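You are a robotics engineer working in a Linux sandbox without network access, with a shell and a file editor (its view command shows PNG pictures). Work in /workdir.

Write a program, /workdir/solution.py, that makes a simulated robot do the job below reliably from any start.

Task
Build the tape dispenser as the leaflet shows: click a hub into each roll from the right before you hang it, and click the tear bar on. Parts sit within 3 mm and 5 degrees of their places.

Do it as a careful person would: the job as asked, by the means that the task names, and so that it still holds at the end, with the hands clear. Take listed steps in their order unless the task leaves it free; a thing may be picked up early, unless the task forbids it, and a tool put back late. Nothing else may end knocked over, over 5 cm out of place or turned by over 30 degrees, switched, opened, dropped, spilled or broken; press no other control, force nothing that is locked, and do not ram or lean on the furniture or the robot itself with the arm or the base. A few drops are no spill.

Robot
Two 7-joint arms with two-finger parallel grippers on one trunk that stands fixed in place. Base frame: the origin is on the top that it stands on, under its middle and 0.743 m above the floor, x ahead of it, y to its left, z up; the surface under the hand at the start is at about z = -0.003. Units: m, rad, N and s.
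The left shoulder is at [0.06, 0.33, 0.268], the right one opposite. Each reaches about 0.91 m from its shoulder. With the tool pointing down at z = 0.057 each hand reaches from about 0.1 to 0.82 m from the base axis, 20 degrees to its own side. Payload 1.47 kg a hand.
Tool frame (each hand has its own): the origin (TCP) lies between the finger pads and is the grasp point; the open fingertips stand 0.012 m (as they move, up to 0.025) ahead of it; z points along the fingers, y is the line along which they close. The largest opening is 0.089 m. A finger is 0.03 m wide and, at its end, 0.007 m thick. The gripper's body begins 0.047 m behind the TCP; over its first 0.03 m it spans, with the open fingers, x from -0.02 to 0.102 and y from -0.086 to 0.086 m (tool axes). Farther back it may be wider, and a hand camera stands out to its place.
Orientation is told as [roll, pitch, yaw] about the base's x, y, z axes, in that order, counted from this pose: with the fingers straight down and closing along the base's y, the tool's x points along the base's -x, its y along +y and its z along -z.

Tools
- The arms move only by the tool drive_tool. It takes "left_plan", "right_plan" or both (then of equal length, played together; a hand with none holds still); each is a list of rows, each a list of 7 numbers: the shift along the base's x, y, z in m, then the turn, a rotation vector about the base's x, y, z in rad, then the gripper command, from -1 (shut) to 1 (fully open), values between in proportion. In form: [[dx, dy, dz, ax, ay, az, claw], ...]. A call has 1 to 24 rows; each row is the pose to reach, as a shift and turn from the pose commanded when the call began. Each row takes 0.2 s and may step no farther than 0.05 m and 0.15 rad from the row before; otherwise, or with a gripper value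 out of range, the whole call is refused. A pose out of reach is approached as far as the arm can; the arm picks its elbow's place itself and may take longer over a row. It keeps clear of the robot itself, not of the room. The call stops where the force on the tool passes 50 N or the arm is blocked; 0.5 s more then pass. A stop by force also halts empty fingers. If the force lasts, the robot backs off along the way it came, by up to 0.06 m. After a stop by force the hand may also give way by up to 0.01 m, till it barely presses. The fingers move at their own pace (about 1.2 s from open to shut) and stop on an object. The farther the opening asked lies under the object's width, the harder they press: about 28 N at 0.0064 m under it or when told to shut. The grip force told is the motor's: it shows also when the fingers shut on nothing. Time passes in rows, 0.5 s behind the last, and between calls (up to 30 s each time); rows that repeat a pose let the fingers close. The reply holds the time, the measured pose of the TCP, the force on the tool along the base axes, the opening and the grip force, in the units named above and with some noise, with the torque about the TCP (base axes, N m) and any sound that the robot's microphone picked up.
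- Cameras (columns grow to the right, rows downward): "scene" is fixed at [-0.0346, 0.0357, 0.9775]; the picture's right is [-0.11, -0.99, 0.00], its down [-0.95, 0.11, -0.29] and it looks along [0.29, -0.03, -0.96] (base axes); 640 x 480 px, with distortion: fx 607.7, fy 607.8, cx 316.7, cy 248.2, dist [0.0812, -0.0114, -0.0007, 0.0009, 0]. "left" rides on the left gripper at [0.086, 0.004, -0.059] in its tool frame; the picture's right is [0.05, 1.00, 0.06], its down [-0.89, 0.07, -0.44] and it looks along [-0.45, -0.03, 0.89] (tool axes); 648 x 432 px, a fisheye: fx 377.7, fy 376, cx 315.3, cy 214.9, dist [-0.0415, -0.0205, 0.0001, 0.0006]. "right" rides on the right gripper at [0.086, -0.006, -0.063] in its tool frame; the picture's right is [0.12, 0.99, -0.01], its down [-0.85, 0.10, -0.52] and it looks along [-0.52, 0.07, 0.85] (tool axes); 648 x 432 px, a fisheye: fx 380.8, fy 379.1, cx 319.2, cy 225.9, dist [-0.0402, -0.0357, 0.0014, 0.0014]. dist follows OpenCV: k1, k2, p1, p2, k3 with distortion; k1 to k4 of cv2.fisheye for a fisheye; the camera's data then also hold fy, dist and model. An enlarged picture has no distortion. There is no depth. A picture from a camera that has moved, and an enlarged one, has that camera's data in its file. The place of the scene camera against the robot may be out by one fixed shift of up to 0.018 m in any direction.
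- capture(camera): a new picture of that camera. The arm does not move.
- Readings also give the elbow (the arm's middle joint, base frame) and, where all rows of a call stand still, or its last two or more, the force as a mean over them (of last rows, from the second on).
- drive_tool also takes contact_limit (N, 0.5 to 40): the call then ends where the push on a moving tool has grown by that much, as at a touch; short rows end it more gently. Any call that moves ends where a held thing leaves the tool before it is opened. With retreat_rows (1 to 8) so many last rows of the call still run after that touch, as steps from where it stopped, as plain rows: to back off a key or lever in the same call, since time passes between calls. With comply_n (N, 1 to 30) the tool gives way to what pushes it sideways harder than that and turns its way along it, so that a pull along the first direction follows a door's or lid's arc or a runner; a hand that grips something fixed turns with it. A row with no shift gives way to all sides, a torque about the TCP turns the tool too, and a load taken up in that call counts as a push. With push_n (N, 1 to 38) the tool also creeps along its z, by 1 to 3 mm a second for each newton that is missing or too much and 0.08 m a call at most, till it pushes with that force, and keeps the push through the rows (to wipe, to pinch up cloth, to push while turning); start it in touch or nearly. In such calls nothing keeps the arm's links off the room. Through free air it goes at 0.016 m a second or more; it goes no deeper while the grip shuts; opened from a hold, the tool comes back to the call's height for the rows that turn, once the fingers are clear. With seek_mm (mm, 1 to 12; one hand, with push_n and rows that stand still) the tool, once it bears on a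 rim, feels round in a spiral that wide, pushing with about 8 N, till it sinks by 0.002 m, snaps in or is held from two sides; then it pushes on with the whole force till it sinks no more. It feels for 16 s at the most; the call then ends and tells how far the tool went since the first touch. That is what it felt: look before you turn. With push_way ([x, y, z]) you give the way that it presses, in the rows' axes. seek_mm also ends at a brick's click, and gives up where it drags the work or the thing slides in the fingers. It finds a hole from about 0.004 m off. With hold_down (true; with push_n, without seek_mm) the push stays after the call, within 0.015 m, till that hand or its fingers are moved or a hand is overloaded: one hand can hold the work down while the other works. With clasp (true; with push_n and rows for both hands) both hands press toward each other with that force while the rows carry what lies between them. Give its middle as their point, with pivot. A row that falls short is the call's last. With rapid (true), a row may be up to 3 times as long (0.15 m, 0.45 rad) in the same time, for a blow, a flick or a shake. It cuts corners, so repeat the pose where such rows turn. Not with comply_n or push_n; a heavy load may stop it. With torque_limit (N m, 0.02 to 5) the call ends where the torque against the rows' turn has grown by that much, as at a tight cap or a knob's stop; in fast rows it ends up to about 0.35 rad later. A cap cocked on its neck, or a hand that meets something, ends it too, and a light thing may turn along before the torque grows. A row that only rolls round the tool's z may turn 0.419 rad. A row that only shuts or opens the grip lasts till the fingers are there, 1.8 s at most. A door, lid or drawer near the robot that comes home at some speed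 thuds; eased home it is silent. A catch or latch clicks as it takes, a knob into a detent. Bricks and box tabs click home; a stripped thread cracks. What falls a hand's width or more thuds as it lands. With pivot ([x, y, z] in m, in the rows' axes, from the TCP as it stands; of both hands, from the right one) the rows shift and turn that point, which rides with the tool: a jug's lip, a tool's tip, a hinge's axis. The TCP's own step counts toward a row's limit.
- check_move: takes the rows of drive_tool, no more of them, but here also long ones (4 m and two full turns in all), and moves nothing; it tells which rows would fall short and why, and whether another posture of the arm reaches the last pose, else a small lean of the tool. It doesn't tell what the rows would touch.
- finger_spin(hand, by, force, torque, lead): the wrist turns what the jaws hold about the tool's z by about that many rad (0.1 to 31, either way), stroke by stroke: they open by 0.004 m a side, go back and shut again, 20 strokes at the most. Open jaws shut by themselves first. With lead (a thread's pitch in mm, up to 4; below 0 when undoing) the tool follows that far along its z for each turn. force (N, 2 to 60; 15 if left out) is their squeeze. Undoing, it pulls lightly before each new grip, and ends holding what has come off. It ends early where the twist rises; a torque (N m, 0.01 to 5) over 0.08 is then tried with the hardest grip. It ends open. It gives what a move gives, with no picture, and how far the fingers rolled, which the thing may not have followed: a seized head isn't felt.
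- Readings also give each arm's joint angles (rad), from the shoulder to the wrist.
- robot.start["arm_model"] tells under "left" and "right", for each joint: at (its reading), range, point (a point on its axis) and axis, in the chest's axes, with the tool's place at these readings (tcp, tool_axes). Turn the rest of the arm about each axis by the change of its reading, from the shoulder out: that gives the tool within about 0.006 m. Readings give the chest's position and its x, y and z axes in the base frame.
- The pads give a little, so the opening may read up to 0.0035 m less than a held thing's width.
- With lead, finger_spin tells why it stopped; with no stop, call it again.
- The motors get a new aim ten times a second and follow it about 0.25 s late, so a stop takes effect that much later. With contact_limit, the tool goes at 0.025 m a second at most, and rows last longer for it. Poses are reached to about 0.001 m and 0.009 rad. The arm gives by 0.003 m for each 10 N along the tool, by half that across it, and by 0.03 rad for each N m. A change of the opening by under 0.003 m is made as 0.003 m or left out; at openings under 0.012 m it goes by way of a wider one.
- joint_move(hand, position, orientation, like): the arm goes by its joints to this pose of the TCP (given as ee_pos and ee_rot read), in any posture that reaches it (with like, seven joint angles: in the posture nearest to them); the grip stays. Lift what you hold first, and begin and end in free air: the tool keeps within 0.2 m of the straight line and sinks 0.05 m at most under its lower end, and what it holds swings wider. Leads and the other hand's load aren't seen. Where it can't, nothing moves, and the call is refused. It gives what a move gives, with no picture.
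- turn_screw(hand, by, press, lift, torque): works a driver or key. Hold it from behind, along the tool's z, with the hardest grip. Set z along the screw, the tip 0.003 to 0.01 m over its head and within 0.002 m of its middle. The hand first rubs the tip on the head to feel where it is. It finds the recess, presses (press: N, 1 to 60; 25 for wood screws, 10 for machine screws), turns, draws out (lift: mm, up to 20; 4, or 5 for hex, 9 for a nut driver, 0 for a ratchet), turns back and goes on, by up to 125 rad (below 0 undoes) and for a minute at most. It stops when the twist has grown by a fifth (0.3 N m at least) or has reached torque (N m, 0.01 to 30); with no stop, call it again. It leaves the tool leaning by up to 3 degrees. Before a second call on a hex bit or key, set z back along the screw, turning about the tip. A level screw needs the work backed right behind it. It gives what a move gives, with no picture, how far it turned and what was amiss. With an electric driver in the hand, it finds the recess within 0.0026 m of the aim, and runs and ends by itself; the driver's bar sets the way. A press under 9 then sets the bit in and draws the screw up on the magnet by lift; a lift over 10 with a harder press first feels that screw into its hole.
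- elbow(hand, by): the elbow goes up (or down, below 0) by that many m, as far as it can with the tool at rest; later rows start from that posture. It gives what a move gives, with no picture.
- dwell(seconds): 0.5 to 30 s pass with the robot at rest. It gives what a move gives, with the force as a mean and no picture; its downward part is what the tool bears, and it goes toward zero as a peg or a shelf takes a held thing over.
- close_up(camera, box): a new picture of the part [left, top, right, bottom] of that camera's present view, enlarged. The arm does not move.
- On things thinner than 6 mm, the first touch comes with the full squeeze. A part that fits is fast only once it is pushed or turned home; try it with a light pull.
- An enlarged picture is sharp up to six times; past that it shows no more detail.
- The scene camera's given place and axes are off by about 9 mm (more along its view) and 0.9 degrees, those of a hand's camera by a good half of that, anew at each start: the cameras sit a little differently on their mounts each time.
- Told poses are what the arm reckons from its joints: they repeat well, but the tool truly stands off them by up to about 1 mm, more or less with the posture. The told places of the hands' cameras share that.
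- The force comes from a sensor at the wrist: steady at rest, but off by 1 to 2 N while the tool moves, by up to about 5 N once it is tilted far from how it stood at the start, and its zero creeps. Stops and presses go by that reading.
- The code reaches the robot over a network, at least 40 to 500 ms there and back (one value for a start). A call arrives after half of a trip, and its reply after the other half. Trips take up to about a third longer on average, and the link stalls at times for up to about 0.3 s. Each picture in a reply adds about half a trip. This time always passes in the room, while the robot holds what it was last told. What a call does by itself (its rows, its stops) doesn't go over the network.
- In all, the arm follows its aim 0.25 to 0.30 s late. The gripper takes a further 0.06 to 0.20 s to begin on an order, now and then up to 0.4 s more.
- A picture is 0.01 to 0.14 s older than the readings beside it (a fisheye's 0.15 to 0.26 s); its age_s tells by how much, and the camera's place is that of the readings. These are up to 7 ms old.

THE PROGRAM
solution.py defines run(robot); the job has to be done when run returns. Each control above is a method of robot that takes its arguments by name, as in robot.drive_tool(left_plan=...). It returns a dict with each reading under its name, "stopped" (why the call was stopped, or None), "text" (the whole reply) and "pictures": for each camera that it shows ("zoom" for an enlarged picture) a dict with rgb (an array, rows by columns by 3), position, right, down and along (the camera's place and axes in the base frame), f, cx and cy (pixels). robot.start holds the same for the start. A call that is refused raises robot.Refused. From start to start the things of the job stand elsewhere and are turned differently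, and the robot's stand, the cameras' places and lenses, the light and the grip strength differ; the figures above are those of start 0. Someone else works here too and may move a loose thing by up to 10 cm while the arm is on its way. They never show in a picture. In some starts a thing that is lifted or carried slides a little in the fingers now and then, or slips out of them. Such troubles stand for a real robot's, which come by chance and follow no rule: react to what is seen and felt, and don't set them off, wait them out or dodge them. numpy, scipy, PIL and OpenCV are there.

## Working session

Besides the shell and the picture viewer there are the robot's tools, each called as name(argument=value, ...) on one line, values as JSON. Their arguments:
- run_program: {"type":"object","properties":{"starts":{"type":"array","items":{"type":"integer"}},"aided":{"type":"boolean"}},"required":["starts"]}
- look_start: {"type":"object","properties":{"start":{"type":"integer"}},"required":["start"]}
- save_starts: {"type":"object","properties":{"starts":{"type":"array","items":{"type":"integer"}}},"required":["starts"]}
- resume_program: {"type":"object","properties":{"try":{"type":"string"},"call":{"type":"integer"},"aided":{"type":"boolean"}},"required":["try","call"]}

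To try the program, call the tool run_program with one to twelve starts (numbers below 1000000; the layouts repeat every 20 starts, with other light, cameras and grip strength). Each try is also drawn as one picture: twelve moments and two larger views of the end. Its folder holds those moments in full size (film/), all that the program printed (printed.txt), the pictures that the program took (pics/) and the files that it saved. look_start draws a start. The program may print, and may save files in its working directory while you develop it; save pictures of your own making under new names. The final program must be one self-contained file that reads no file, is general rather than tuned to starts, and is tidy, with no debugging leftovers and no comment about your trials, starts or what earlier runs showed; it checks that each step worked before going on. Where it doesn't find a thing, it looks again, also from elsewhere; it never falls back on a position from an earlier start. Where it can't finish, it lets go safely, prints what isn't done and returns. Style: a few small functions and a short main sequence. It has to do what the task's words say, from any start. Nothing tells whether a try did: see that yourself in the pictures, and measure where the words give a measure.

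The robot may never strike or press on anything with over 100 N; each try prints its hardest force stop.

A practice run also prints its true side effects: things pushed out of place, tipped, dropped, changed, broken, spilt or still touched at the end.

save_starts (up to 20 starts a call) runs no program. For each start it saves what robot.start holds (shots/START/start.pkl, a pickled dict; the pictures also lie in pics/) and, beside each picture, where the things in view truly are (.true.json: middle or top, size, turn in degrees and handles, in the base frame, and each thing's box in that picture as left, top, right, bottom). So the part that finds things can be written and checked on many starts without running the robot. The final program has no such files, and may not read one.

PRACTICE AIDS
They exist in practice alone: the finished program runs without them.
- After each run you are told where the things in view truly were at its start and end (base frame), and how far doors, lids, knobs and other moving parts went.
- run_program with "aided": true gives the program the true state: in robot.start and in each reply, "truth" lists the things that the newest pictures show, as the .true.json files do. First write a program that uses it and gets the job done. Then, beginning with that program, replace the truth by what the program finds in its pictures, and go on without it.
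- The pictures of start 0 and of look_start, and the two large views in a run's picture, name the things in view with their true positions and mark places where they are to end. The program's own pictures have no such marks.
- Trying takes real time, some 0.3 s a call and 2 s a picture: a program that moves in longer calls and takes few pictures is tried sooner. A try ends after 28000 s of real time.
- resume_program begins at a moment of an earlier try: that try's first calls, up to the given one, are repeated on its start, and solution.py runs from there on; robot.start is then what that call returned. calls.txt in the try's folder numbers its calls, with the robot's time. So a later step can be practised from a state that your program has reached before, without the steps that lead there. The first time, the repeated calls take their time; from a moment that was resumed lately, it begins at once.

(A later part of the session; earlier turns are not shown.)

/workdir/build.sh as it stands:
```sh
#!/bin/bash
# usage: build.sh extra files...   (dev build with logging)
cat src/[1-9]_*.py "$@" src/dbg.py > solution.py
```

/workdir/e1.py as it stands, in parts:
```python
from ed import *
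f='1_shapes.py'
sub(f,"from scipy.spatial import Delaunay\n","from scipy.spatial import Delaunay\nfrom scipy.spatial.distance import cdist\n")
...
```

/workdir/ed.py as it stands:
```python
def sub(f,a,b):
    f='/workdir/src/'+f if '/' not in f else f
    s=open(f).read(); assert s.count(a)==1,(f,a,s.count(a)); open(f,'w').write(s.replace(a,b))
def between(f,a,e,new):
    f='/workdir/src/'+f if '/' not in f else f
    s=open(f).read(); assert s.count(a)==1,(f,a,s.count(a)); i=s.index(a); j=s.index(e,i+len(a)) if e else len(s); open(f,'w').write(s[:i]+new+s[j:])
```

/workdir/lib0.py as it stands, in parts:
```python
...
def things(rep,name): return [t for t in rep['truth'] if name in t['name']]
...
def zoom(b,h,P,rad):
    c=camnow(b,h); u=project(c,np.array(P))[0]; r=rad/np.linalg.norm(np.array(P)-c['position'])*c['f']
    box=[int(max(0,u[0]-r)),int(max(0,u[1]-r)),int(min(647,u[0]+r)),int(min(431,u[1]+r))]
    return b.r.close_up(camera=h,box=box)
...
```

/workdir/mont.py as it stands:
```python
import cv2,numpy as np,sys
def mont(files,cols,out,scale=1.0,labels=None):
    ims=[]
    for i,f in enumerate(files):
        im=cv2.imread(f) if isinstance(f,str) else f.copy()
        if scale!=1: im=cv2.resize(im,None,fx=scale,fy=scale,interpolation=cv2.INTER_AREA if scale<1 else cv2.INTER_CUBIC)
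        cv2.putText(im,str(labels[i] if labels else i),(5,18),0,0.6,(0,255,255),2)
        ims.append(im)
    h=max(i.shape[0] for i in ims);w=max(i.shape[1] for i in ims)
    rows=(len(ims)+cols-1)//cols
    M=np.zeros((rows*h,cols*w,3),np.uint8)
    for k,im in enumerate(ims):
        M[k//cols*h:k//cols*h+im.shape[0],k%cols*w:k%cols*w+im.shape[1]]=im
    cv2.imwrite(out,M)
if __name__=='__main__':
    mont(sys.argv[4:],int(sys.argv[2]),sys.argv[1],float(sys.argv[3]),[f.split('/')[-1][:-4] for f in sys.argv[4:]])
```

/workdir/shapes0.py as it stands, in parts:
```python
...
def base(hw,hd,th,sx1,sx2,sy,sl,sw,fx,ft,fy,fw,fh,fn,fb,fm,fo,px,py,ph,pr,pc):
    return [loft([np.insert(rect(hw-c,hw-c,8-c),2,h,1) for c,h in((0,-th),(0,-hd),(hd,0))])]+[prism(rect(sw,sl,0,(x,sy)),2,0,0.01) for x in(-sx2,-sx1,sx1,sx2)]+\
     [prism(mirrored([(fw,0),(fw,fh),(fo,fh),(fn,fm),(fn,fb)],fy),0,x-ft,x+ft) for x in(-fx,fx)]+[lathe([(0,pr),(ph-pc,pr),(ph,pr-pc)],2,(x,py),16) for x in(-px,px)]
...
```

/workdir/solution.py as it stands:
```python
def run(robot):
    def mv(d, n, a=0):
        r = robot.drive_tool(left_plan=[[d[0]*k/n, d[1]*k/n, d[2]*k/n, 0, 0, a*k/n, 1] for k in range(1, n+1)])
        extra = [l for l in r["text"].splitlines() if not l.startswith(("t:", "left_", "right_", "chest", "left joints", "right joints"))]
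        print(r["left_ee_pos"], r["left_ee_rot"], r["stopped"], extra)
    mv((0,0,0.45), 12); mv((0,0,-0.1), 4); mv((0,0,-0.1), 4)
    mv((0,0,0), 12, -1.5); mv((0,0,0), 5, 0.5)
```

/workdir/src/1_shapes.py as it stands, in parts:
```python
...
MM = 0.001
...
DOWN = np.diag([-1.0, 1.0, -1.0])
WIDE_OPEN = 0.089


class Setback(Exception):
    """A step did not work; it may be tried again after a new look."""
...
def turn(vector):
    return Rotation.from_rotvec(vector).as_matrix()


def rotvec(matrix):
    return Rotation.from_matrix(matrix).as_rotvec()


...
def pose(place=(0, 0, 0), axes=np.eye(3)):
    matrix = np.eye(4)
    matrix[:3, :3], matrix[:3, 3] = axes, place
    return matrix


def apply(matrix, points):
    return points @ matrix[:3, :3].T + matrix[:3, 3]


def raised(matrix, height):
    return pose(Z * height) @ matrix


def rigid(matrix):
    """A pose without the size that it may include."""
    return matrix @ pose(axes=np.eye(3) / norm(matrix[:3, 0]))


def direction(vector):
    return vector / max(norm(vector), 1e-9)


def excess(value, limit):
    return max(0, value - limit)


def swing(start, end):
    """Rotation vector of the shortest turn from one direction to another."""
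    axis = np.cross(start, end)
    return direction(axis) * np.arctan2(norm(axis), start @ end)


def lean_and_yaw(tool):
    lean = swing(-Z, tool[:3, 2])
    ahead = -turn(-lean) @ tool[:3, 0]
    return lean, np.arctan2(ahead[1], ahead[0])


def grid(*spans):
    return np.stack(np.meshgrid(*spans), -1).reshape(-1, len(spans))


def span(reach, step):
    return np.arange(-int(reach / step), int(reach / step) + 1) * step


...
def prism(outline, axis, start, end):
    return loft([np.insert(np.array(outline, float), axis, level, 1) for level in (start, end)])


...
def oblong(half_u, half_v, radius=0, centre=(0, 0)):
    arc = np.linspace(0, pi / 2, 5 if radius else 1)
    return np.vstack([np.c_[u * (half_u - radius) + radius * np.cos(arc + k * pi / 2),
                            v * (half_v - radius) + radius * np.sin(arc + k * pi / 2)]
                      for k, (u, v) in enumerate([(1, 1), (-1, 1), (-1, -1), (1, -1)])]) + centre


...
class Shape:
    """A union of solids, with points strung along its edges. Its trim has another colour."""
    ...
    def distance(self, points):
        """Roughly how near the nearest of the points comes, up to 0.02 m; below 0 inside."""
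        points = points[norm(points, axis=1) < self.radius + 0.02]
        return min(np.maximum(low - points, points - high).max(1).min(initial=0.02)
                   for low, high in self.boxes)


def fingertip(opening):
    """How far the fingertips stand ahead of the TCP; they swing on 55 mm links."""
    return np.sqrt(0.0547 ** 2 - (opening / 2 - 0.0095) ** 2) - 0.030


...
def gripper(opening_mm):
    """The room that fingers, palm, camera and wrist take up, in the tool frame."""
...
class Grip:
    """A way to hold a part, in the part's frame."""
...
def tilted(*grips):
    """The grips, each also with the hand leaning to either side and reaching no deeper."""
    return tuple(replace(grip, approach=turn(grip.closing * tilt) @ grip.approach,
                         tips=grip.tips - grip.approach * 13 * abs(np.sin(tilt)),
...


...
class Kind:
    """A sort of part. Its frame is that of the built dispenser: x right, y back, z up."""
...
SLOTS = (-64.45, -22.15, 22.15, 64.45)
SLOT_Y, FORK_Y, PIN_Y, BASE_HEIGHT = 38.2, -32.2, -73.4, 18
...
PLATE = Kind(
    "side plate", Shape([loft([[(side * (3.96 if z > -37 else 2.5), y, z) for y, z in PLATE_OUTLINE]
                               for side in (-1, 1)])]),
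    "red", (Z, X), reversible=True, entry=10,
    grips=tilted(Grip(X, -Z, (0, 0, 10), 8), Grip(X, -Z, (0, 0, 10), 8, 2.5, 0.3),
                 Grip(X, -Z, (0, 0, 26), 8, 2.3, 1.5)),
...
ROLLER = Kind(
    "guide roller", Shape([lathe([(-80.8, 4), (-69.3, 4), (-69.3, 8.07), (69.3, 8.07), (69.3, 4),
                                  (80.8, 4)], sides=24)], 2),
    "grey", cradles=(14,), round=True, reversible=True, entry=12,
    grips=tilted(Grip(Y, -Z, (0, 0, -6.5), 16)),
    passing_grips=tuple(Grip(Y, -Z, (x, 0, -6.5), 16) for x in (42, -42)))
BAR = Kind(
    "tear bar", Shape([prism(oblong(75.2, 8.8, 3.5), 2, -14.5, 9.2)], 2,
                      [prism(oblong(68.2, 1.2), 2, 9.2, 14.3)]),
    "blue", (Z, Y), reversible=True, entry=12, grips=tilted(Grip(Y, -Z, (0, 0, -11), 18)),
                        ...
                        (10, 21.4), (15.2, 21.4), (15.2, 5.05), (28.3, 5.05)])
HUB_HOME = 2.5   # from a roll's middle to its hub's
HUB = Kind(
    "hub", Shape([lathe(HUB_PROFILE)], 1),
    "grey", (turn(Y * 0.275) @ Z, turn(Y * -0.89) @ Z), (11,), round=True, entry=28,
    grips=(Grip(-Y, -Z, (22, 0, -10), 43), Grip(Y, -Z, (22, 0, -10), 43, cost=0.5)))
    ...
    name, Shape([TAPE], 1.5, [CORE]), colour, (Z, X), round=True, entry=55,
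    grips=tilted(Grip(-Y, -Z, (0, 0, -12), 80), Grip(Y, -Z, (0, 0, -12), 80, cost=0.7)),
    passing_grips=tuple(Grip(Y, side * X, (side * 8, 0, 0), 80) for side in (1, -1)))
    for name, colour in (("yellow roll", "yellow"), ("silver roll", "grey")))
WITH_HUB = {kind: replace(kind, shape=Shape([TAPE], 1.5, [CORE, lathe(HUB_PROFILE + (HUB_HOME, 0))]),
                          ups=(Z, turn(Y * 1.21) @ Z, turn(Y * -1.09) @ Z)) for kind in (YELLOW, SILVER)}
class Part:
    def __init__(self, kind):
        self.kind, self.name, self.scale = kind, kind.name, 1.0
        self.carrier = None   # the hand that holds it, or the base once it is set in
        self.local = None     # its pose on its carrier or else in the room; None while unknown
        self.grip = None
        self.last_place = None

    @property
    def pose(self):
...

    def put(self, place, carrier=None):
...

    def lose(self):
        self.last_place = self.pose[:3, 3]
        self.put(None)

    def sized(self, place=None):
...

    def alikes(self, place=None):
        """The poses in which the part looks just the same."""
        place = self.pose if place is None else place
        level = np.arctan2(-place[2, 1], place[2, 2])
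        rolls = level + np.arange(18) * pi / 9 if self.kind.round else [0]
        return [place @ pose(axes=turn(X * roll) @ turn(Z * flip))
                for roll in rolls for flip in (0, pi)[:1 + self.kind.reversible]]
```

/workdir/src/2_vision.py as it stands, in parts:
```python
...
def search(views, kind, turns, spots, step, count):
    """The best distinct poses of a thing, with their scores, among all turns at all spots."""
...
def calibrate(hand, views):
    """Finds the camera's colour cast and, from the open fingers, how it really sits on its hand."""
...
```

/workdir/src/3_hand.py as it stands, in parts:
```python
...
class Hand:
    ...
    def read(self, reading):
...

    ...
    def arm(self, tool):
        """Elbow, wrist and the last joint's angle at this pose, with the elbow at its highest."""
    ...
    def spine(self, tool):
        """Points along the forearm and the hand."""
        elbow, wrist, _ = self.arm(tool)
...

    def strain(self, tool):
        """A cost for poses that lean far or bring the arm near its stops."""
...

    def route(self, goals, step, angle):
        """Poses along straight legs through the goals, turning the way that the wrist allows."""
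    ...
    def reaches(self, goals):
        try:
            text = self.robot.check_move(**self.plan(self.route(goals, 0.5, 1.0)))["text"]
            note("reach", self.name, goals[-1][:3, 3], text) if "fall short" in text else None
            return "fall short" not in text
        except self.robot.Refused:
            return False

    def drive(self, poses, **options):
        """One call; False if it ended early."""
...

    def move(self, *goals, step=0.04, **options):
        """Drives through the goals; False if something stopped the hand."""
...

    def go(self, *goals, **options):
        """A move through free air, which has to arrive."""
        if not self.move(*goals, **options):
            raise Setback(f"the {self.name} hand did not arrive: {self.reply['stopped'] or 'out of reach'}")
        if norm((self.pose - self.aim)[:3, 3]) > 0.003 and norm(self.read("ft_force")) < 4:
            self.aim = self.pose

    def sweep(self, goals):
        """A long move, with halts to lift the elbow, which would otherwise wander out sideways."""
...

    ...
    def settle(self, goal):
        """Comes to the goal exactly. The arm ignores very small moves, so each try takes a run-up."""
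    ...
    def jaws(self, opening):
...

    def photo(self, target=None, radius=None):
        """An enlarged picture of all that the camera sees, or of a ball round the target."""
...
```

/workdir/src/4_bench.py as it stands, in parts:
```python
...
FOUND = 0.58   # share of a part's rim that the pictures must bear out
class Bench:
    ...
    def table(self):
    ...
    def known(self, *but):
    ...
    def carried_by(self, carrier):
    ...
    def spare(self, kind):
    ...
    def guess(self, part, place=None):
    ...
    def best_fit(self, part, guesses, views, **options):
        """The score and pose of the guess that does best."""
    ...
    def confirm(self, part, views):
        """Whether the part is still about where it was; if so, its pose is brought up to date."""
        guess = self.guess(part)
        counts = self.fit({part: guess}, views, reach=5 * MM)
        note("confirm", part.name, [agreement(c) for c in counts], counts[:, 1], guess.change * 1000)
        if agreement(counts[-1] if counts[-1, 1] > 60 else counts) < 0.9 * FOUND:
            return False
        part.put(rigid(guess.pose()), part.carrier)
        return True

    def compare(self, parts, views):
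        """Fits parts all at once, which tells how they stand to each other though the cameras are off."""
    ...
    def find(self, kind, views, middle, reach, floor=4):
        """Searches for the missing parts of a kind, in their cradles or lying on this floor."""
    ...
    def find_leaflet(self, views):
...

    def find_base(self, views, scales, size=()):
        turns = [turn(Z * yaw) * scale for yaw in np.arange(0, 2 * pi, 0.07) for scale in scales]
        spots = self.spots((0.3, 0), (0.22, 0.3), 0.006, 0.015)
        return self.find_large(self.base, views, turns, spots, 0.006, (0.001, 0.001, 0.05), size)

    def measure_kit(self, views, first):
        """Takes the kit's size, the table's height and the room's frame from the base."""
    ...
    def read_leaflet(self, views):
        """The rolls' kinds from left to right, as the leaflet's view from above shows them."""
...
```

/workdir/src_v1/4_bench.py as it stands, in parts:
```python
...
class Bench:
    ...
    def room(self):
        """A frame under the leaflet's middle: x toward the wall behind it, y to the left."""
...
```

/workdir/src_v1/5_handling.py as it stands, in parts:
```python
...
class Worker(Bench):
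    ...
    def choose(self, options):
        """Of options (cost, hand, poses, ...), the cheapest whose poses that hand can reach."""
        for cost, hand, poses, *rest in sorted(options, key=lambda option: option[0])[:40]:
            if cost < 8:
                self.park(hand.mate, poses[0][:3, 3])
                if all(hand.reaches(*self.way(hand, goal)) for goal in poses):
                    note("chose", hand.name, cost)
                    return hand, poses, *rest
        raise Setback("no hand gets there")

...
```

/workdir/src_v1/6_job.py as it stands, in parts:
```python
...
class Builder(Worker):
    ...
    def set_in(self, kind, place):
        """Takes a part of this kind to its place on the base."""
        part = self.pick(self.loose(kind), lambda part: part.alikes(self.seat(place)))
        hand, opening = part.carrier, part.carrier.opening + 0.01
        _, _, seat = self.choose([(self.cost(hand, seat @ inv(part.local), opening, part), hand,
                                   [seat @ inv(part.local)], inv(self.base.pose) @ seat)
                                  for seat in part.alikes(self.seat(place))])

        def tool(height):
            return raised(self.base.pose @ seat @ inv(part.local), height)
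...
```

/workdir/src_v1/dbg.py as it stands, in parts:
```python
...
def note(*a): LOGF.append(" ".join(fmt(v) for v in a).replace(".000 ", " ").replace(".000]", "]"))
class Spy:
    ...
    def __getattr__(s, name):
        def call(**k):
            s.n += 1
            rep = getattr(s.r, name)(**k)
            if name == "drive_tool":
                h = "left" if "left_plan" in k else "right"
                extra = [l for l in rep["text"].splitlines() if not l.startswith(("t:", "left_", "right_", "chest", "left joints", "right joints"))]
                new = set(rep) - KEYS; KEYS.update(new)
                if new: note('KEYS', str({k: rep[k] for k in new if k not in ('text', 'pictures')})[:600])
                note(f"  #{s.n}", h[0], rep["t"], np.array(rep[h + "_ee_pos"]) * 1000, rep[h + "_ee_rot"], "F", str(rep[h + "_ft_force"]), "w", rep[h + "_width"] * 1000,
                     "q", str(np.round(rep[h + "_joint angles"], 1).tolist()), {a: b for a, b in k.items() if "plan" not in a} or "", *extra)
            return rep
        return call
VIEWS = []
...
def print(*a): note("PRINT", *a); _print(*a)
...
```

```bash
cd /workdir && rm src/5_handling.py src/6_job.py && cat > src/5_planning.py <<'E'
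# ---------------------------------------------------------------- planning moves

GAZE = turn(Y * -0.4) @ Z   # in the tool frame: where a camera sees best, past its fingers


def cheapest(options):
    return min((option[0] for option in options), default=np.inf)


class Planner(Bench):
    """Chooses poses that suit the arms, and ways to them that keep clear of everything."""

    def __init__(self, robot):
        super().__init__(robot)
        self.tried = []   # poses chosen in the present step
        self.parks = {}

    def crowding(self, hand, tool):
        """A cost for coming near the wall behind the leaflet, or the furniture at either side."""
        elbow, wrist = apply(inv(self.room), np.array(hand.arm(tool)[:2]))
        return 20 * (excess(abs(elbow[1]), 0.49) + excess(abs(wrist[1]), 0.54) + 2 * excess(wrist[0], 0.03))

    def clearance(self, tool, opening, *but):
        """How near a gripper at this pose comes to the table, the trays' rims and the things."""
        body = gripper(round(opening / MM)).points
        points = apply(tool, body)
        floor = self.table + np.where(body[:, 2] > -0.03, 0, 0.037)
        return min((points[:, 2] - floor).min(),
                   *(thing.kind.shape.distance(apply(inv(thing.sized()), points)) - 0.012 * (thing is self.leaflet)
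                     for thing in self.known(*but)))

    def cost(self, hand, tool, opening, *but):
        """How awkward it is to work at this pose, and to come down to it."""
        if tool[2, 2] > -0.6 or hand.strain(tool) == np.inf:
            return np.inf
        clearance = self.clearance(tool, opening, *but) / MM
        return (max(hand.strain(each) + self.crowding(hand, each) for each in (tool, raised(tool, 0.12)))
                + 3 * abs(tool[2, 1]) + 0.1 * excess(4, clearance) + 2 * excess(0.5, clearance))

    def aloft(self, hand, tool):
        """The pose over this one at which the hand and its load clear all that is on the table."""
        load = [apply(part.sized(part.local), part.kind.shape.corners) for part in self.carried_by(hand)]
        corners = np.vstack([gripper(round(hand.opening / MM)).corners, *load])
        return raised(tool, excess(self.table + 0.135, apply(tool, corners)[:, 2].min()))

    def way(self, hand, goal):
        return [self.aloft(hand, hand.aim), self.aloft(hand, goal), goal]

    def watch(self, hand, target, penalty=lambda tool: 0):
        """Takes the hand to an easy pose, high over the table, from which it sees the target."""
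        def facing(x, y, yaw):
            upright = pose((x, hand.side * y, 0.3), turn(Z * yaw) @ DOWN)
            lean = swing(upright[:3, :3] @ GAZE, target - (upright @ hand.mount)[:3, 3])
            return pose(upright[:3, 3], turn(0.8 * lean) @ upright[:3, :3])

        def cost(tool):
            seen = apply(inv(tool), target) - hand.mount[:3, 3]
            return (hand.strain(tool) + self.crowding(hand, tool) + 2 * norm(seen) + 0.1 * norm(tool - hand.aim)
                    + 3 * excess(norm(swing(seen, GAZE)), 0.2) + 40 * excess((inv(self.room) @ tool)[0, 3], -0.08)
                    + penalty(tool))

        places = grid(span(0.16, 0.05) + 0.34, span(0.36, 0.07) + 0.22, np.arange(8) * pi / 4)
        return min((facing(*place) for place in places), key=cost)

    def make_room(self, hand, goal, onlooker=False):
        """Parks the other hand if it is in the way, or if it is to look on from there."""
        mate = hand.mate
        swept = np.vstack([hand.spine(tool) for tool in hand.route(self.way(hand, goal), 0.1, 0.6)])

        def intrusion(tool, margin=0.25):
            aside = mate.side * (inv(self.room) @ tool)[1, 3]
            return 30 * excess(margin, cdist(mate.spine(tool), swept).min()) + 10 * excess(margin - 0.1, aside)

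        if intrusion(mate.aim, 0.22) or onlooker and norm(mate.aim - self.parks.get(mate, 0)) > 0.05:
            self.parks[mate] = self.watch(mate, self.base.pose[:3, 3], intrusion)
            mate.sweep(self.way(mate, self.parks[mate]))

    def travel(self, hand, goal, onlooker=False):
        self.make_room(hand, goal, onlooker)
        hand.sweep(self.way(hand, goal))

    def choose(self, options):
        """Of the options (cost, hand, poses, ...), the best whose poses that hand can reach."""
        def worth_trying(option):
            return option[0] + 0.3 * sum(norm(option[2][0] - tool) < 0.1 for tool in self.tried)

        for cost, hand, poses, *rest in sorted(options, key=worth_trying)[:30]:
            if cost < 10:
                self.make_room(hand, poses[0])
                if all(hand.reaches(self.way(hand, goal)) for goal in poses):
                    note("chose", hand.name, cost, poses[0][:3, 3], *lean_and_yaw(poses[0]))
                    self.tried.append(poses[0])
                    return hand, poses, *rest
        raise Setback("no hand gets there")

    def seatings(self, hand, part, hold, opening, seat):
        """Options for setting a part into a seat, with the tool at the pose hold in the part's frame."""
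        return [(self.cost(hand, alike @ hold, opening, part), hand, [alike @ hold], alike)
                for alike in part.alikes(seat)]

    def takings(self, hand, part, seat=None):
        """Options for taking a part up, each with the cost of bringing it to its seat afterwards."""
        if part.carrier is not None:
            return [(0,)] * (part.carrier is hand)
        options = []
        for grip in part.kind.grips + part.kind.passing_grips:
            hold, opening = grip.tool(part.scale), grip.opening(part.scale)
            starts = [(self.cost(hand, alike @ hold, opening, part), alike) for alike in part.alikes()]
            later, ends = 0, []
            if cheapest(starts) == np.inf:
                continue
            if grip in part.kind.passing_grips:
                later = 2 + cheapest(self.passings(hand, part, hold, grip.width * self.unit, seat))
            elif seat is not None:
                later, _, ends, _ = min(self.seatings(hand, part, hold, opening, seat), key=lambda option: option[0])
            across = 0.8 * (hand.side * (inv(self.room) @ part.pose)[1, 3] < 0)
            options += [(cost + grip.cost + across + later, hand, [alike @ hold, *ends], part, alike, grip)
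                        for cost, alike in starts]
        return options

    def passings(self, hand, part, hold, width, seat):
        """Options (cost, grip) for the other hand to take over a part from this hand's hold."""
        options = []
        for grip in part.kind.grips:
            other, opening = grip.tool(part.scale), grip.opening(part.scale)
            gap = gripper(round(width / MM) + 4).distance(apply(inv(hold) @ other, gripper(round(opening / MM)).points))
            options.append((grip.cost + 0.5 * excess(8, gap / MM)
                            + cheapest(self.seatings(hand.mate, part, other, opening, seat)), grip))
        return options

    def meet(self, part, other, penalty=lambda place: 0):
        """Holds a part out over the table's middle, with the other tool at this pose in its frame."""
        hand, own = part.carrier, inv(part.local)
        down, leftward = direction(own[:3, 2] + other[:3, 2]), direction(other[:3, 2] - own[:3, 2]) * hand.side
        level = np.array([np.cross(down, leftward), leftward, -down])

        def cost(place):
            return penalty(place) + sum(norm(place - earlier) < 0.05 for earlier in self.tried) + sum(
                each.strain(tool) + self.crowding(each, tool) + each.strain(tool @ BACK)
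                + 100 * excess(0.008, self.clearance(tool, WIDE_OPEN, *self.carried_by(hand), *self.carried_by(hand.mate)))
                for each, tool in ((hand, place @ own), (hand.mate, place @ other)))

        place = min((pose((x, y, self.table + 0.21), turn(Z * yaw) @ turn(Y * pitch) @ level) for x, y, pitch, yaw
                     in grid((0.36, 0.3, 0.42), (0, -0.05, 0.05), (0, 0.4, -0.4, 0.8, -0.8), (0, 0.3, -0.3))), key=cost)
        note("meet", cost(place), place[:3, 3], place[:3, 0])
        self.tried.append(place)
        self.travel(hand, place @ own @ BACK)
        hand.mate.sweep(self.way(hand.mate, place @ other @ BACK))
        hand.go(place @ own)
        hand.mate.go(place @ other, step=0.02)

    def withdraw(self):
        """Takes the hands away from each other and up from the table."""
        close = norm((self.left.aim - self.right.aim)[:3, 3]) < 0.16
        for hand in self.hands:
            if close or hand.aim[2, 3] < 0.12 and not self.carried_by(hand):
                hand.move(hand.aim @ BACK, step=0.02)
        for hand in self.hands:
            if norm(self.aloft(hand, hand.aim) - hand.aim) > 0.005:
                hand.move(self.aloft(hand, hand.aim))


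E
cat > src/6_handling.py <<'E'
# ---------------------------------------------------------------- handling

class Worker(Planner):
    """Keeps track of the parts, takes them up and sets them down."""

    def survey(self):
        """Calibrates the cameras, finds the things on the table and reads the leaflet."""
        views, shift = [], -0.015 * (len(self.tried) % 4) * X
        self.tried.append(pose(shift))
        for hand in sorted(self.hands, key=lambda hand: hand.side * hand.pose[1, 3]):
            hand.sweep([raised(hand.aim, excess(0.3, hand.aim[2, 3]))])
            for x, y, pitch in ((0.36, 0.04, 0.05), (0.31, 0.12, 0.4), (0.36, 0.26, 0.4)):
                hand.sweep([pose(shift + (x, hand.side * y, 0.3), turn(Y * pitch) @ turn(Z * hand.side * y) @ DOWN)])
                views.append(hand.photo())
            calibrate(hand, views[-3:])
        self.find_leaflet(views)
        self.measure_kit(views, self.find_base(views, np.arange(0, 2 * pi, 0.07), (0.96, 1.04), 0.03))
        for hand in self.hands:
            self.travel(hand, self.watch(hand, apply(self.room, np.array([-0.26, 0.27 * hand.side, 0]))))
            views.append(hand.photo())
        for kind in dict.fromkeys(part.kind for part in self.parts):
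            self.find(kind, views, (0.31, 0), (0.29, 0.56))
        return self.read_leaflet(views)

    def look_round(self, place):
        """Pictures of a place on the table from two sides."""
        hand, views = self.left if (inv(self.room) @ pose(place))[1, 3] > 0 else self.right, []
        if self.carried_by(hand):
            hand = hand.mate
        for _ in range(2):
            before = (hand.aim @ hand.mount)[:3, 3]
            self.travel(hand, self.watch(hand, place, lambda tool: 20 * excess(0.12, norm((tool @ hand.mount)[:3, 3] - before))))
            views.append(hand.photo())
        return views

    def seek(self, kind):
        """The parts of a kind that are not built in. Looks for missing ones, ever farther afield."""
        places = [part.last_place * (1, 1, 0) for part in self.spare(kind) if part.pose is None and part.last_place is not None]
        places += list(apply(self.room, grid((-0.26, -0.42, -0.12), (0.27, -0.27, 0), [0])))
        for place in places:
            if all(part.pose is not None for part in self.spare(kind)):
                break
            views = self.look_round(place)
            for part in self.known(self.base, self.leaflet):
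                if part.carrier is None and norm(part.pose[:2, 3] - place[:2]) < 0.15 and not self.confirm(part, views):
                    part.lose()
            for floor, each in product((3, BASE_HEIGHT), dict.fromkeys([kind] + [part.kind for part in self.parts])):
                self.find(each, views, place, (0.22, 0.22), floor)
        parts = [part for part in self.spare(kind) if part.pose is not None]
        if not parts:
            raise Setback(f"no {kind.name} is to be found")
        return ([part for part in parts if part.carrier is not None]
                or [part for part in parts if norm((part.pose - self.base.pose)[:2, 3]) < 0.1] or parts)

    def check_hold(self, part, view):
        """Sees how a part sits in the fingers now, for it may have slid or dropped out."""
        tool = part.carrier.pose
        turns = [(tool @ pose(axes=turn(Y * angle)) @ part.sized(part.local))[:3, :3] for angle in span(0.5, 0.04)]
        spots = apply(tool, part.local[:3, 3] + grid(span(0.022, 0.002), [0], span(0.022, 0.002)))
        slid = [self.guess(part, rigid(trial)) for _, trial in search([view], part.kind, turns, spots, 0.002, 2)]
        same, other = (self.best_fit(part, guesses, [view]) for guesses in ([self.guess(part)], slid))
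        score, place = other if other[0] > same[0] + 0.05 else same
        note("hold", part.name, same[0], other[0], (inv(tool) @ place - part.local)[:3, 3] * 1000, (inv(tool) @ place)[:3, 3] * 1000, (inv(tool) @ place)[:3, 0])
        if score < 0.7 * FOUND:
            part.grip = None
            raise Setback(f"the {part.name} is not in the hand as it should be")
        part.update(place)

    def sight(self, part, views):
        """Brings the pose of a part up to date, or finds that it has been moved."""
        if part.carrier in self.hands:
            self.check_hold(part, [view for view in views if view.hand is part.carrier][-1])
        elif not self.confirm(part, views):
            if part is self.base:
                self.withdraw()
                yaws = np.arctan2(part.pose[1, 0], part.pose[0, 0]) + span(0.8, 0.07)
                part.update(self.find_base(self.look_round(part.pose[:3, 3]), yaws, [part.scale]))
            else:
                part.lose()
            raise Setback(f"the {part.name} is not where it was")

    def grasp(self, hand, part, grip):
        """Brings the open fingers down round a part, from just clear of it, and closes them."""
        hold = grip.tool(part.scale)
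        hand.jaws(grip.opening(part.scale))
        hand.settle(part.pose @ part.standoff(grip, 0.004))
        hand.move(part.pose @ hold, step=0.004, contact_limit=6)
        if norm((hand.pose - part.pose @ hold)[:3, 3]) > 0.004:
            hand.move(part.pose @ part.standoff(grip, 0.012), step=0.01)
            raise Setback(f"something is in the way of the {part.name}")
        hand.jaws(0)
        if abs(hand.opening + MM - grip.width * self.unit) > 0.004:
            hand.jaws(max(grip.opening(part.scale), hand.opening + 0.006))
            raise Setback(f"the {part.name} is not between the fingers")
        local = inv(hand.pose) @ part.pose
        squared = turn(swing(local[:3, :3] @ grip.closing, Y)) @ local[:3, :3]
        part.put(hand.pose @ pose(local[:3, 3] * (1, 0, 1), squared), hand)
        part.grip = grip

    def pick(self, options):
        """Takes up a part in the best of these ways, looking at it twice on the way down."""
        hand, _, part, alike, grip = self.choose(options)
        part.put(alike)
        above = self.aloft(hand, alike @ part.standoff(grip, 0.012))
        hand.claw = 1.0
        self.travel(hand, min((above @ pose(Y * shift) for shift in (0.06, -0.06)),
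                              key=lambda tool: hand.strain(tool) + self.crowding(hand, tool)))
        views = [hand.portrait(part)]
        self.sight(part, views)
        hand.go(above, part.pose @ part.standoff(grip, 0.012))
        self.sight(part, views + [hand.portrait(part)])
        self.grasp(hand, part, grip)
        part.source = hand.pose
        hand.go(raised(hand.aim, 0.025), step=0.01)
        return part

    def hand_over(self, part, seat):
        giver, taker = part.carrier, part.carrier.mate
        _, grip = min(self.passings(giver, part, inv(part.local), giver.opening, seat), key=lambda option: option[0])
        taker.jaws(grip.opening(part.scale) + 0.02)
        self.meet(part, part.standoff(grip, 0.025))
        views = [giver.portrait(part), taker.portrait(part)]
        self.sight(part, views)
        self.compare([part], views)
        self.grasp(taker, part, grip)
        giver.jaws(giver.opening + 0.008)
        self.withdraw()

    def take(self, kind, hands, seat=None):
        """Gets a part of this kind into one of these hands, in a grip that is fit for setting it in."""
        parts = self.seek(kind)
        part = parts[0]
        if part.carrier is None:
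            part = self.pick([option for each in product(hands, parts) for option in self.takings(*each, seat)])
        if part.grip in kind.passing_grips:
            self.hand_over(part, seat)
        return part

    def put_back(self, part):
        """Sets a part down gently where it was taken from."""
        hand = part.carrier
        self.travel(hand, raised(part.source, 0.05))
        hand.move(raised(part.source, -0.01), step=0.003, contact_limit=5)
        hand.jaws(hand.opening + 0.01)
        part.lose()
        self.withdraw()

    def recover(self):
        """After a setback: notes what has been dropped, and sets down what is held amiss."""
        for hand in self.hands:
            for part in self.carried_by(hand):
                hand.jaws(0)
                if hand.opening < 0.003:
                    part.lose()
                    hand.jaws(WIDE_OPEN)
        self.withdraw()
        for part in self.parts:
            if part.carrier in self.hands and part.grip is None:
                self.put_back(part)


E
cat > src/7_job.py <<'E'
# ---------------------------------------------------------------- building

class Builder(Worker):
    """Joins the parts."""

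    def seat(self, place):
        return pose(np.array(place) * self.unit)

    def look_at(self, hand, target, part):
        """Pictures of a part and what it goes into, from both cameras; this hand's comes last."""
        middle = (2 * target.pose + part.pose)[:3, 3] / 3
        return [each.photo(middle, target.kind.shape.radius + 0.04) for each in (hand.mate, hand)]

    def insert(self, part, target, seat, outward):
        """Lines a held part up with its seat on the target, and slides it in by feel."""
        hand, hover = part.carrier, part.kind.entry * self.unit + 0.003

        def tool(out):
            return target.pose @ pose(outward * out) @ seat @ inv(part.local)

        def short():
            return (inv(target.pose) @ part.pose - seat)[:3, 3] @ outward

        for _ in range(4):
            views = self.look_at(hand, target, part)
            self.sight(part, views)
            self.sight(target, views)
            self.compare([target, part], views)
            off = inv(hand.pose) @ tool(hover + 0.01)
            note("off", off[:3, 3] * 1000, rotvec(off[:3, :3]))
            if norm(off[:3, 3]) < 0.003 and norm(rotvec(off[:3, :3])) < 0.05:
                break
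            hand.go(tool(max(short(), hover + 0.01)), step=0.02)
            hand.go(tool(hover + 0.01), step=0.005, contact_limit=8)
        hand.snapped = False
        hand.settle(tool(hover))
        hand.move(tool(-0.002), step=0.002, contact_limit=8)
        note("SHORT", part.name, (inv(target.pose) @ part.pose - seat)[:3, 3] * 1000)
        if short() > 0.0045:
            hand.drive([hand.aim] * 2, push_n=10, seek_mm=3, push_way=(target.pose[:3, :3] @ -outward).tolist())
            hand.aim = hand.pose
            note("SOUGHT", part.name, (inv(target.pose) @ part.pose - seat)[:3, 3] * 1000)
        if short() > 0.0045:
            hand.move(tool(hover + 0.01), step=0.005)
            raise Setback(f"the {part.name} does not go into its place")

    def click(self, hand, part, outward, face, straddle):
        """Lets go of a part and presses on its face with the fingers, harder and harder, till it clicks."""
        out = part.pose[:3, :3] @ outward
        tips = apply(inv(part.local), grid((-0.015, 0.015), [0], [fingertip(straddle)]))
        hand.jaws(hand.opening + 0.011)
        hand.go(pose(out * (face * self.unit + 0.004 - (tips @ outward).min())) @ hand.pose, step=0.005)
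        hand.jaws(straddle)
        start, zero = hand.aim, hand.read("ft_force")
        for _ in range(30):
            push = (hand.read("ft_force") - zero) @ out
            if hand.snapped or push > 42 or not hand.drive([pose(-out * min(3, (46 - push) / 3.5) * MM) @ hand.aim] * 2):
                break
        note("CLICK", part.name, hand.snapped, push)
        hand.move(start, step=0.005)
        return hand.snapped

    def inspect(self, hand, part, seat):
        """Checks that a part that was let go of sits in its seat."""
        views = self.look_at(hand, self.base, part)
        self.confirm(self.base, views)
        self.compare([self.base, part], views)
        off = inv(seat) @ part.local
        askew = norm(swing(X, off[:3, 0]) if part.kind.round else rotvec(off[:3, :3]))
        note("INSPECT", part.name, off[:3, 3] * 1000, np.degrees(askew))
        if not self.confirm(part, views) or norm(off[:3, 3]) > 3 * MM or askew > np.radians(5):
            part.put(part.pose)
            raise Setback(f"the {part.name} does not sit in its place")
        part.local = seat

    def set_in(self, kind, place):
        """Takes a part of this kind to its place on the base."""
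        part = self.take(kind, self.hands, self.base.pose @ self.seat(place))
        hand = part.carrier
        _, (tool,), seat = self.choose(
            self.seatings(hand, part, inv(part.local), hand.opening + 0.01, self.base.pose @ self.seat(place)))
        seat = inv(self.base.pose) @ seat
        self.travel(hand, self.aloft(hand, tool), onlooker=True)
        self.insert(part, self.base, seat, Z)
        fast = kind is not BAR or self.click(hand, part, Z, BAR_TOP, 0.005)
        hand.jaws(part.grip.width * self.unit + 0.01)
        part.put(self.base.pose @ seat, self.base if fast else None)
        if not fast:
            raise Setback(f"the {part.name} has not clicked")
        hand.move(hand.aim @ BACK, step=0.02)
        hand.jaws(WIDE_OPEN)
        self.inspect(hand, part, seat)

    def click_hub_into(self, kind, place):
        """Holds a roll in the hand that will hang it at this place, and presses a hub in with the other."""
        (roll,), hubs, seat = self.seek(kind), self.seek(HUB), self.base.pose @ self.seat(place)
        if roll.carrier is None and roll.pose[:3, 0] @ self.room[:3, 1] < 0:
            roll.put(roll.pose @ HALF_TURN)
        holder = min(self.hands, key=lambda hand: cheapest(self.takings(hand, roll, seat))
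                     + min(cheapest(self.takings(hand.mate, hub)) for hub in hubs))
        self.take(kind, [holder], seat)
        hub, hand = self.take(HUB, [holder.mate]), holder.mate
        facing = pose(axes=turn(X * 2.6 * hand.side * np.sign(roll.local[0, 0])))
        start = self.seat((HUB_HOME + 9, 0, 0)) @ facing
        self.meet(hub, inv(pose(X * 0.05) @ start) @ inv(roll.local), lambda place: 10 * excess(0.3, place[2, 0]))
        self.insert(hub, roll, start, X)
        if not self.click(hand, hub, X, HUB_FLANGE, 0.016):
            hand.jaws(0)
            hub.put(roll.pose @ self.seat((HUB_HOME, 0, 0)) @ facing, hand)
            hand.move(pose(roll.pose[:3, 0] * 0.05) @ hand.aim, step=0.005)
            roll.local = roll.local @ HALF_TURN
            raise Setback("the hub does not click in from this side")
        self.parts.remove(hub)
        roll.kind = WITH_HUB[kind]
        hand.jaws(0.03)
        self.withdraw()
        hand.jaws(WIDE_OPEN)

    def attempt(self, step, *arguments):
        """Does a step, and after a setback goes on from whatever state things are in."""
        self.tried = []
        for count in range(TRIES):
            try:
                if count and self.room is not None:
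                    self.recover()
                return step(*arguments)
            except (Setback, self.left.robot.Refused) as setback:
                print(f"Setback: {setback}.")
        raise Setback("too many setbacks")

    def finish(self):
        """Sets down whatever is still held, and takes the hands clear."""
        for part in self.parts:
            part.grip = None
        self.recover()


def run(robot):
    builder = Builder(robot)
    steps = [("the survey and all after it",)]
    try:
        rolls = builder.attempt(builder.survey)
        steps = [(f"side plate {k + 1}", builder.set_in, PLATE, (x, SLOT_Y, 27.5)) for k, x in enumerate(SLOTS)]
        steps += [("guide roller", builder.set_in, ROLLER, (0, FORK_Y, 22.2)),
                  ("tear bar", builder.set_in, BAR, (0, PIN_Y, 14.5))]
        for roll, x in zip(rolls, (-45.8, 40.8)):
            steps += [(f"hub of the {roll.name}", builder.click_hub_into, roll, (x, SLOT_Y, 51)),
                      (roll.name, builder.set_in, WITH_HUB[roll], (x, SLOT_Y, 51))]
        while steps:
            note("STEP", steps[0][0])
            builder.attempt(*steps[0][1:])
            steps.pop(0)
        print("The tape dispenser is built.")
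    except Setback:
        print("Not done:", ", ".join(step[0] for step in steps))
    if builder.room is not None:
        builder.finish()
E
python3 - <<'E'
from ed import *
sub('1_shapes.py','''def raised(matrix, height):''','''BACK, HALF_TURN = pose(-0.07 * Z), pose(axes=turn(pi * Z))


def raised(matrix, height):''')
sub('1_shapes.py','WIDE_OPEN = 0.089\n','WIDE_OPEN = 0.089\nTRIES = 8\n')
sub('1_shapes.py','''    grips=tilted(Grip(Y, -Z, (0, 0, -6.5), 16)),
    passing_grips=tuple(Grip(Y, -Z, (x, 0, -6.5), 16) for x in (42, -42)))
BAR = Kind(
    "tear bar", Shape([prism(oblong(75.2, 8.8, 3.5), 2, -14.5, 9.2)], 2,
                      [prism(oblong(68.2, 1.2), 2, 9.2, 14.3)]),''','''    grips=tilted(Grip(Y, -Z, (0, 0, -10), 16)))
BAR_TOP = 9.2
BAR = Kind(
    "tear bar", Shape([prism(oblong(75.2, 8.8, 3.5), 2, -14.5, BAR_TOP)], 2,
                      [prism(oblong(68.2, 1.2), 2, BAR_TOP, 14.3)]),''')
sub('1_shapes.py','''HUB_HOME = 2.5 ''','''HUB_FLANGE = 15.2
HUB_HOME = 2.5 ''')
sub('1_shapes.py''','''80, cost=0.7)),
    passing_grips=tuple(Grip(Y, side * X, (side * 8, 0, 0), 80) for side in (1, -1)))''','''80, cost=0.7))
    + tuple(Grip(side * Y, direction(lean * X - Z), (lean, 0, -10), 80, cost=1.5) for side in (1, -1) for lean in (1, -1)))''')
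sub('1_shapes.py','''        self.last_place = None
''','''        self.source = None    # the tool's pose when it was taken up
        self.last_place = None
''')
sub('1_shapes.py','''    def lose(self):''','''    def update(self, place):
        """Takes over a refined pose; a round part keeps its turn about its own axis."""
        place, axes = rigid(place), self.pose[:3, :3]
        if self.kind.round:
            place[:3, :3] = turn(swing(axes[:, 0], place[:3, 0])) @ axes
        self.put(place, self.carrier)

    def lose(self):''')
sub('1_shapes.py','''    def alikes(self''','''    def standoff(self, grip, gap):
        """The tool's pose, in the part's frame, with the fingertips this far short of the part."""
        hold = grip.tool(self.scale)
        nearest = apply(self.sized(inv(hold)), self.kind.shape.corners)[:, 2].min()
        return hold @ pose(Z * (nearest - gap - fingertip(grip.opening(self.scale))))

    def alikes(self''')
sub('4_bench.py','''            return False
        part.put(rigid(guess.pose()), part.carrier)''','''            return False
        part.update(guess.pose())''')
sub('4_bench.py','''            part.put(rigid(guess.pose()), part.carrier)''','''            part.update(guess.pose())''')
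sub('4_bench.py','''    def find_base(self, views, scales, size=()):
        turns = [turn(Z * yaw) * scale for yaw in np.arange(0, 2 * pi, 0.07) for scale in scales]''','''    def find_base(self, views, yaws, scales, size=()):
        turns = [turn(Z * yaw) * scale for yaw in yaws for scale in scales]''')
s=open('src/3_hand.py').read().rstrip('\n')+'''

    def portrait(self, part):
        return self.photo(part.pose[:3, 3], part.kind.shape.radius + 0.02)


'''
open('src/3_hand.py','w').write(s)
sub('dbg.py','''                extra = [l for l in rep["text"].splitlines() if''','''                extra = [l[:150] for l in rep["text"].splitlines() if''')
sub('dbg.py','''            return rep
''','''            elif name == "elbow": note(f"  #{s.n} elbow", k["hand"], rep[k["hand"] + "_elbow"])
            return rep
''')
E
grep -n "roller" runs/01*/log.txt | head -20; python3 -c "import off"
```

```text
runs/010_start3/log.txt:31:find guide roller [0.843 0.731 0.733 0.778 0.710 0.484 0.470 0.677] [0.397 0.265 0.012]
runs/010_start3/log.txt:47:END guide roller [397.340 265.303 11.826] [0.326 0.945 -0.031] 0.932
runs/010_start7/log.txt:31:find guide roller [0.810 0.775 0.736 0.717 0.724 0.538 0.656 0.615] [0.357 0.226 0.016]
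runs/010_start7/log.txt:46:END guide roller [356.918 226.050 15.839] [0.206 0.979 0.005] 1.025
runs/011_start3/log.txt:31:find guide roller [0.851 0.789 0.728 0.681 0.772 0.504 0.735 0.594] [0.397 0.265 0.012]
runs/011_start3/log.txt:90:END guide roller [397.277 265.349 11.623] [0.326 0.945 -0.032] 0.932
runs/011_start7/log.txt:31:find guide roller [0.792 0.757 0.741 0.651 0.730 0.652 0.545 0.560] [0.356 0.226 0.016]
runs/011_start7/log.txt:193:END guide roller [356.352 226.460 16.177] [0.207 0.978 -0.009] 1.025
runs/015_start0/log.txt:31:find guide roller [0.797 0.731 0.743 0.726 0.659 0.637 0.639 0.485] [0.279 0.259 0.021]
runs/015_start0/log.txt:217:END guide roller [279.048 259.101 20.620] [0.038 0.999 -0.026] 0.969
runs/015_start5/log.txt:31:find guide roller [0.816 0.742 0.734 0.684 0.513 0.441 0.496 0.464] [0.307 0.241 0.014]
runs/015_start5/log.txt:246:END guide roller [306.808 240.895 14.087] [0.217 0.976 -0.028] 0.928
runs/015_start7/log.txt:31:find guide roller [0.798 0.751 0.719 0.660 0.676 0.796 0.561 0.529] [0.357 0.226 0.016]
runs/015_start7/log.txt:188:END guide roller [356.804 226.476 15.784] [0.207 0.978 -0.008] 1.025
```

```bash
cd /workdir && ls runs/015_start5/pics | head -50 | tr '\n' ' '; python3 - <<'E'
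import glob,cv2,numpy as np
from mont import mont
F=sorted(glob.glob('runs/015_start5/pics/*zoom.png'))
ims=[np.uint8(255*(cv2.imread(F[i])/255)**0.6) for i in (8,14,16,20)]
mont(ims,2,'v/a.png',0.85)
E
```

```text
000_left.json 000_left.png 000_right.json 000_right.png 000_scene.json 000_scene.png 002_zoom.json 002_zoom.png 004_zoom.json 004_zoom.png 007_zoom.json 007_zoom.png 011_zoom.json 011_zoom.png 013_zoom.json 013_zoom.png 016_zoom.json 016_zoom.png 018_zoom.json 018_zoom.png 019_zoom.json 019_zoom.png 024_zoom.json 024_zoom.png 027_zoom.json 027_zoom.png 039_zoom.json 039_zoom.png 040_zoom.json 040_zoom.png 044_zoom.json 044_zoom.png 045_zoom.json 045_zoom.png 064_zoom.json 064_zoom.png 066_zoom.json 066_zoom.png 082_zoom.json 082_zoom.png 084_zoom.json 084_zoom.png 097_zoom.json 097_zoom.png 098_zoom.json 098_zoom.png 101_zoom.json 101_zoom.png 102_zoom.json 102_zoom.png 
```

View /workdir/v/a.png

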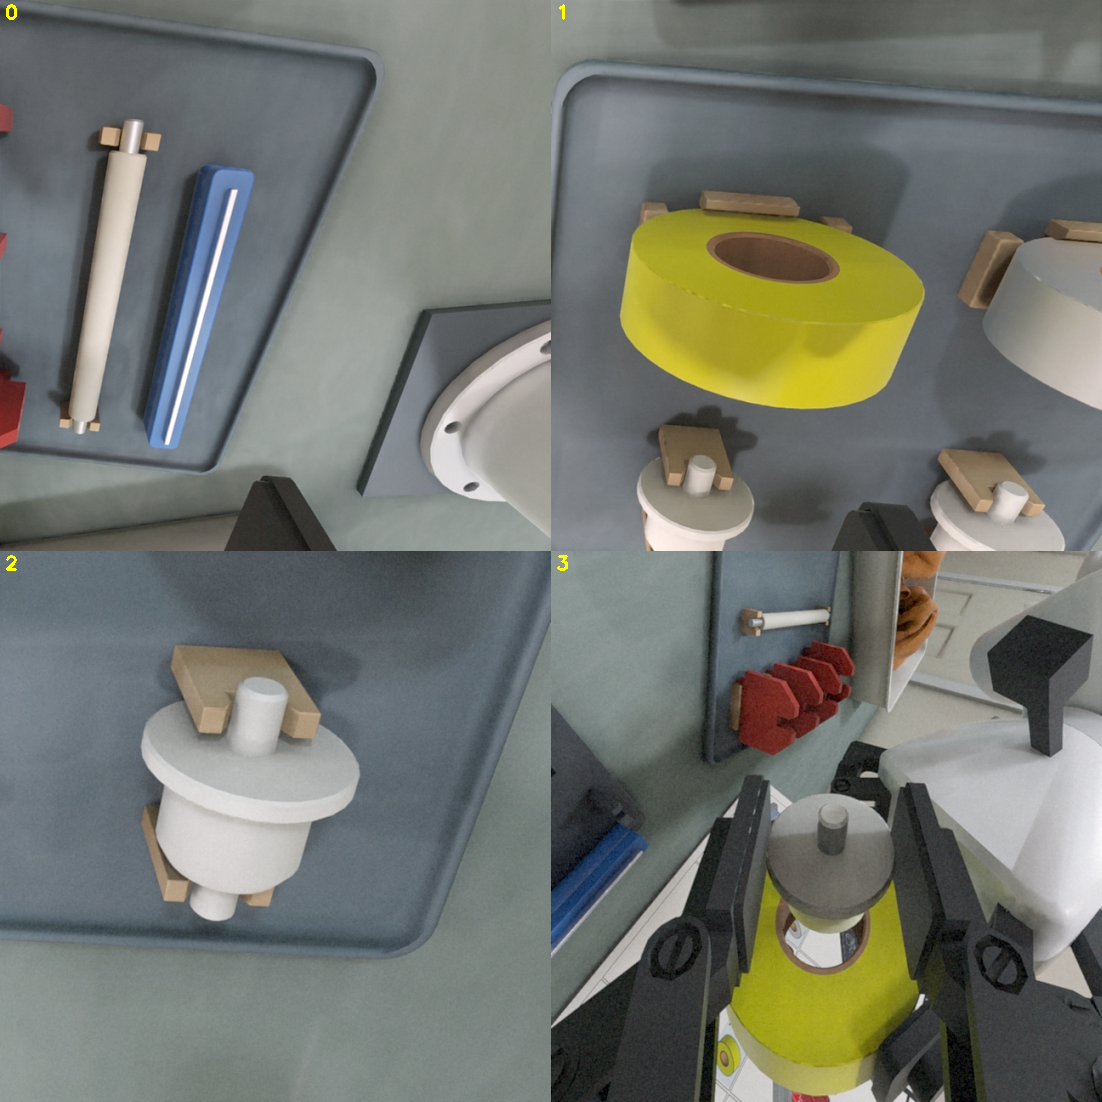

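```bash
cd /workdir && python3 - <<'E'
from ed import *
sub('1_shapes.py','grips=tilted(Grip(Y, -Z, (0, 0, -10), 16)))','grips=tilted(Grip(Y, -Z, (0, 0, -13), 16), Grip(Y, -Z, (0, 0, -6.5), 16, cost=0.5)))')
E
./build.sh && python3 -c "import solution" && wc solution.py
```

```text
 1436  8615 72002 solution.py
```

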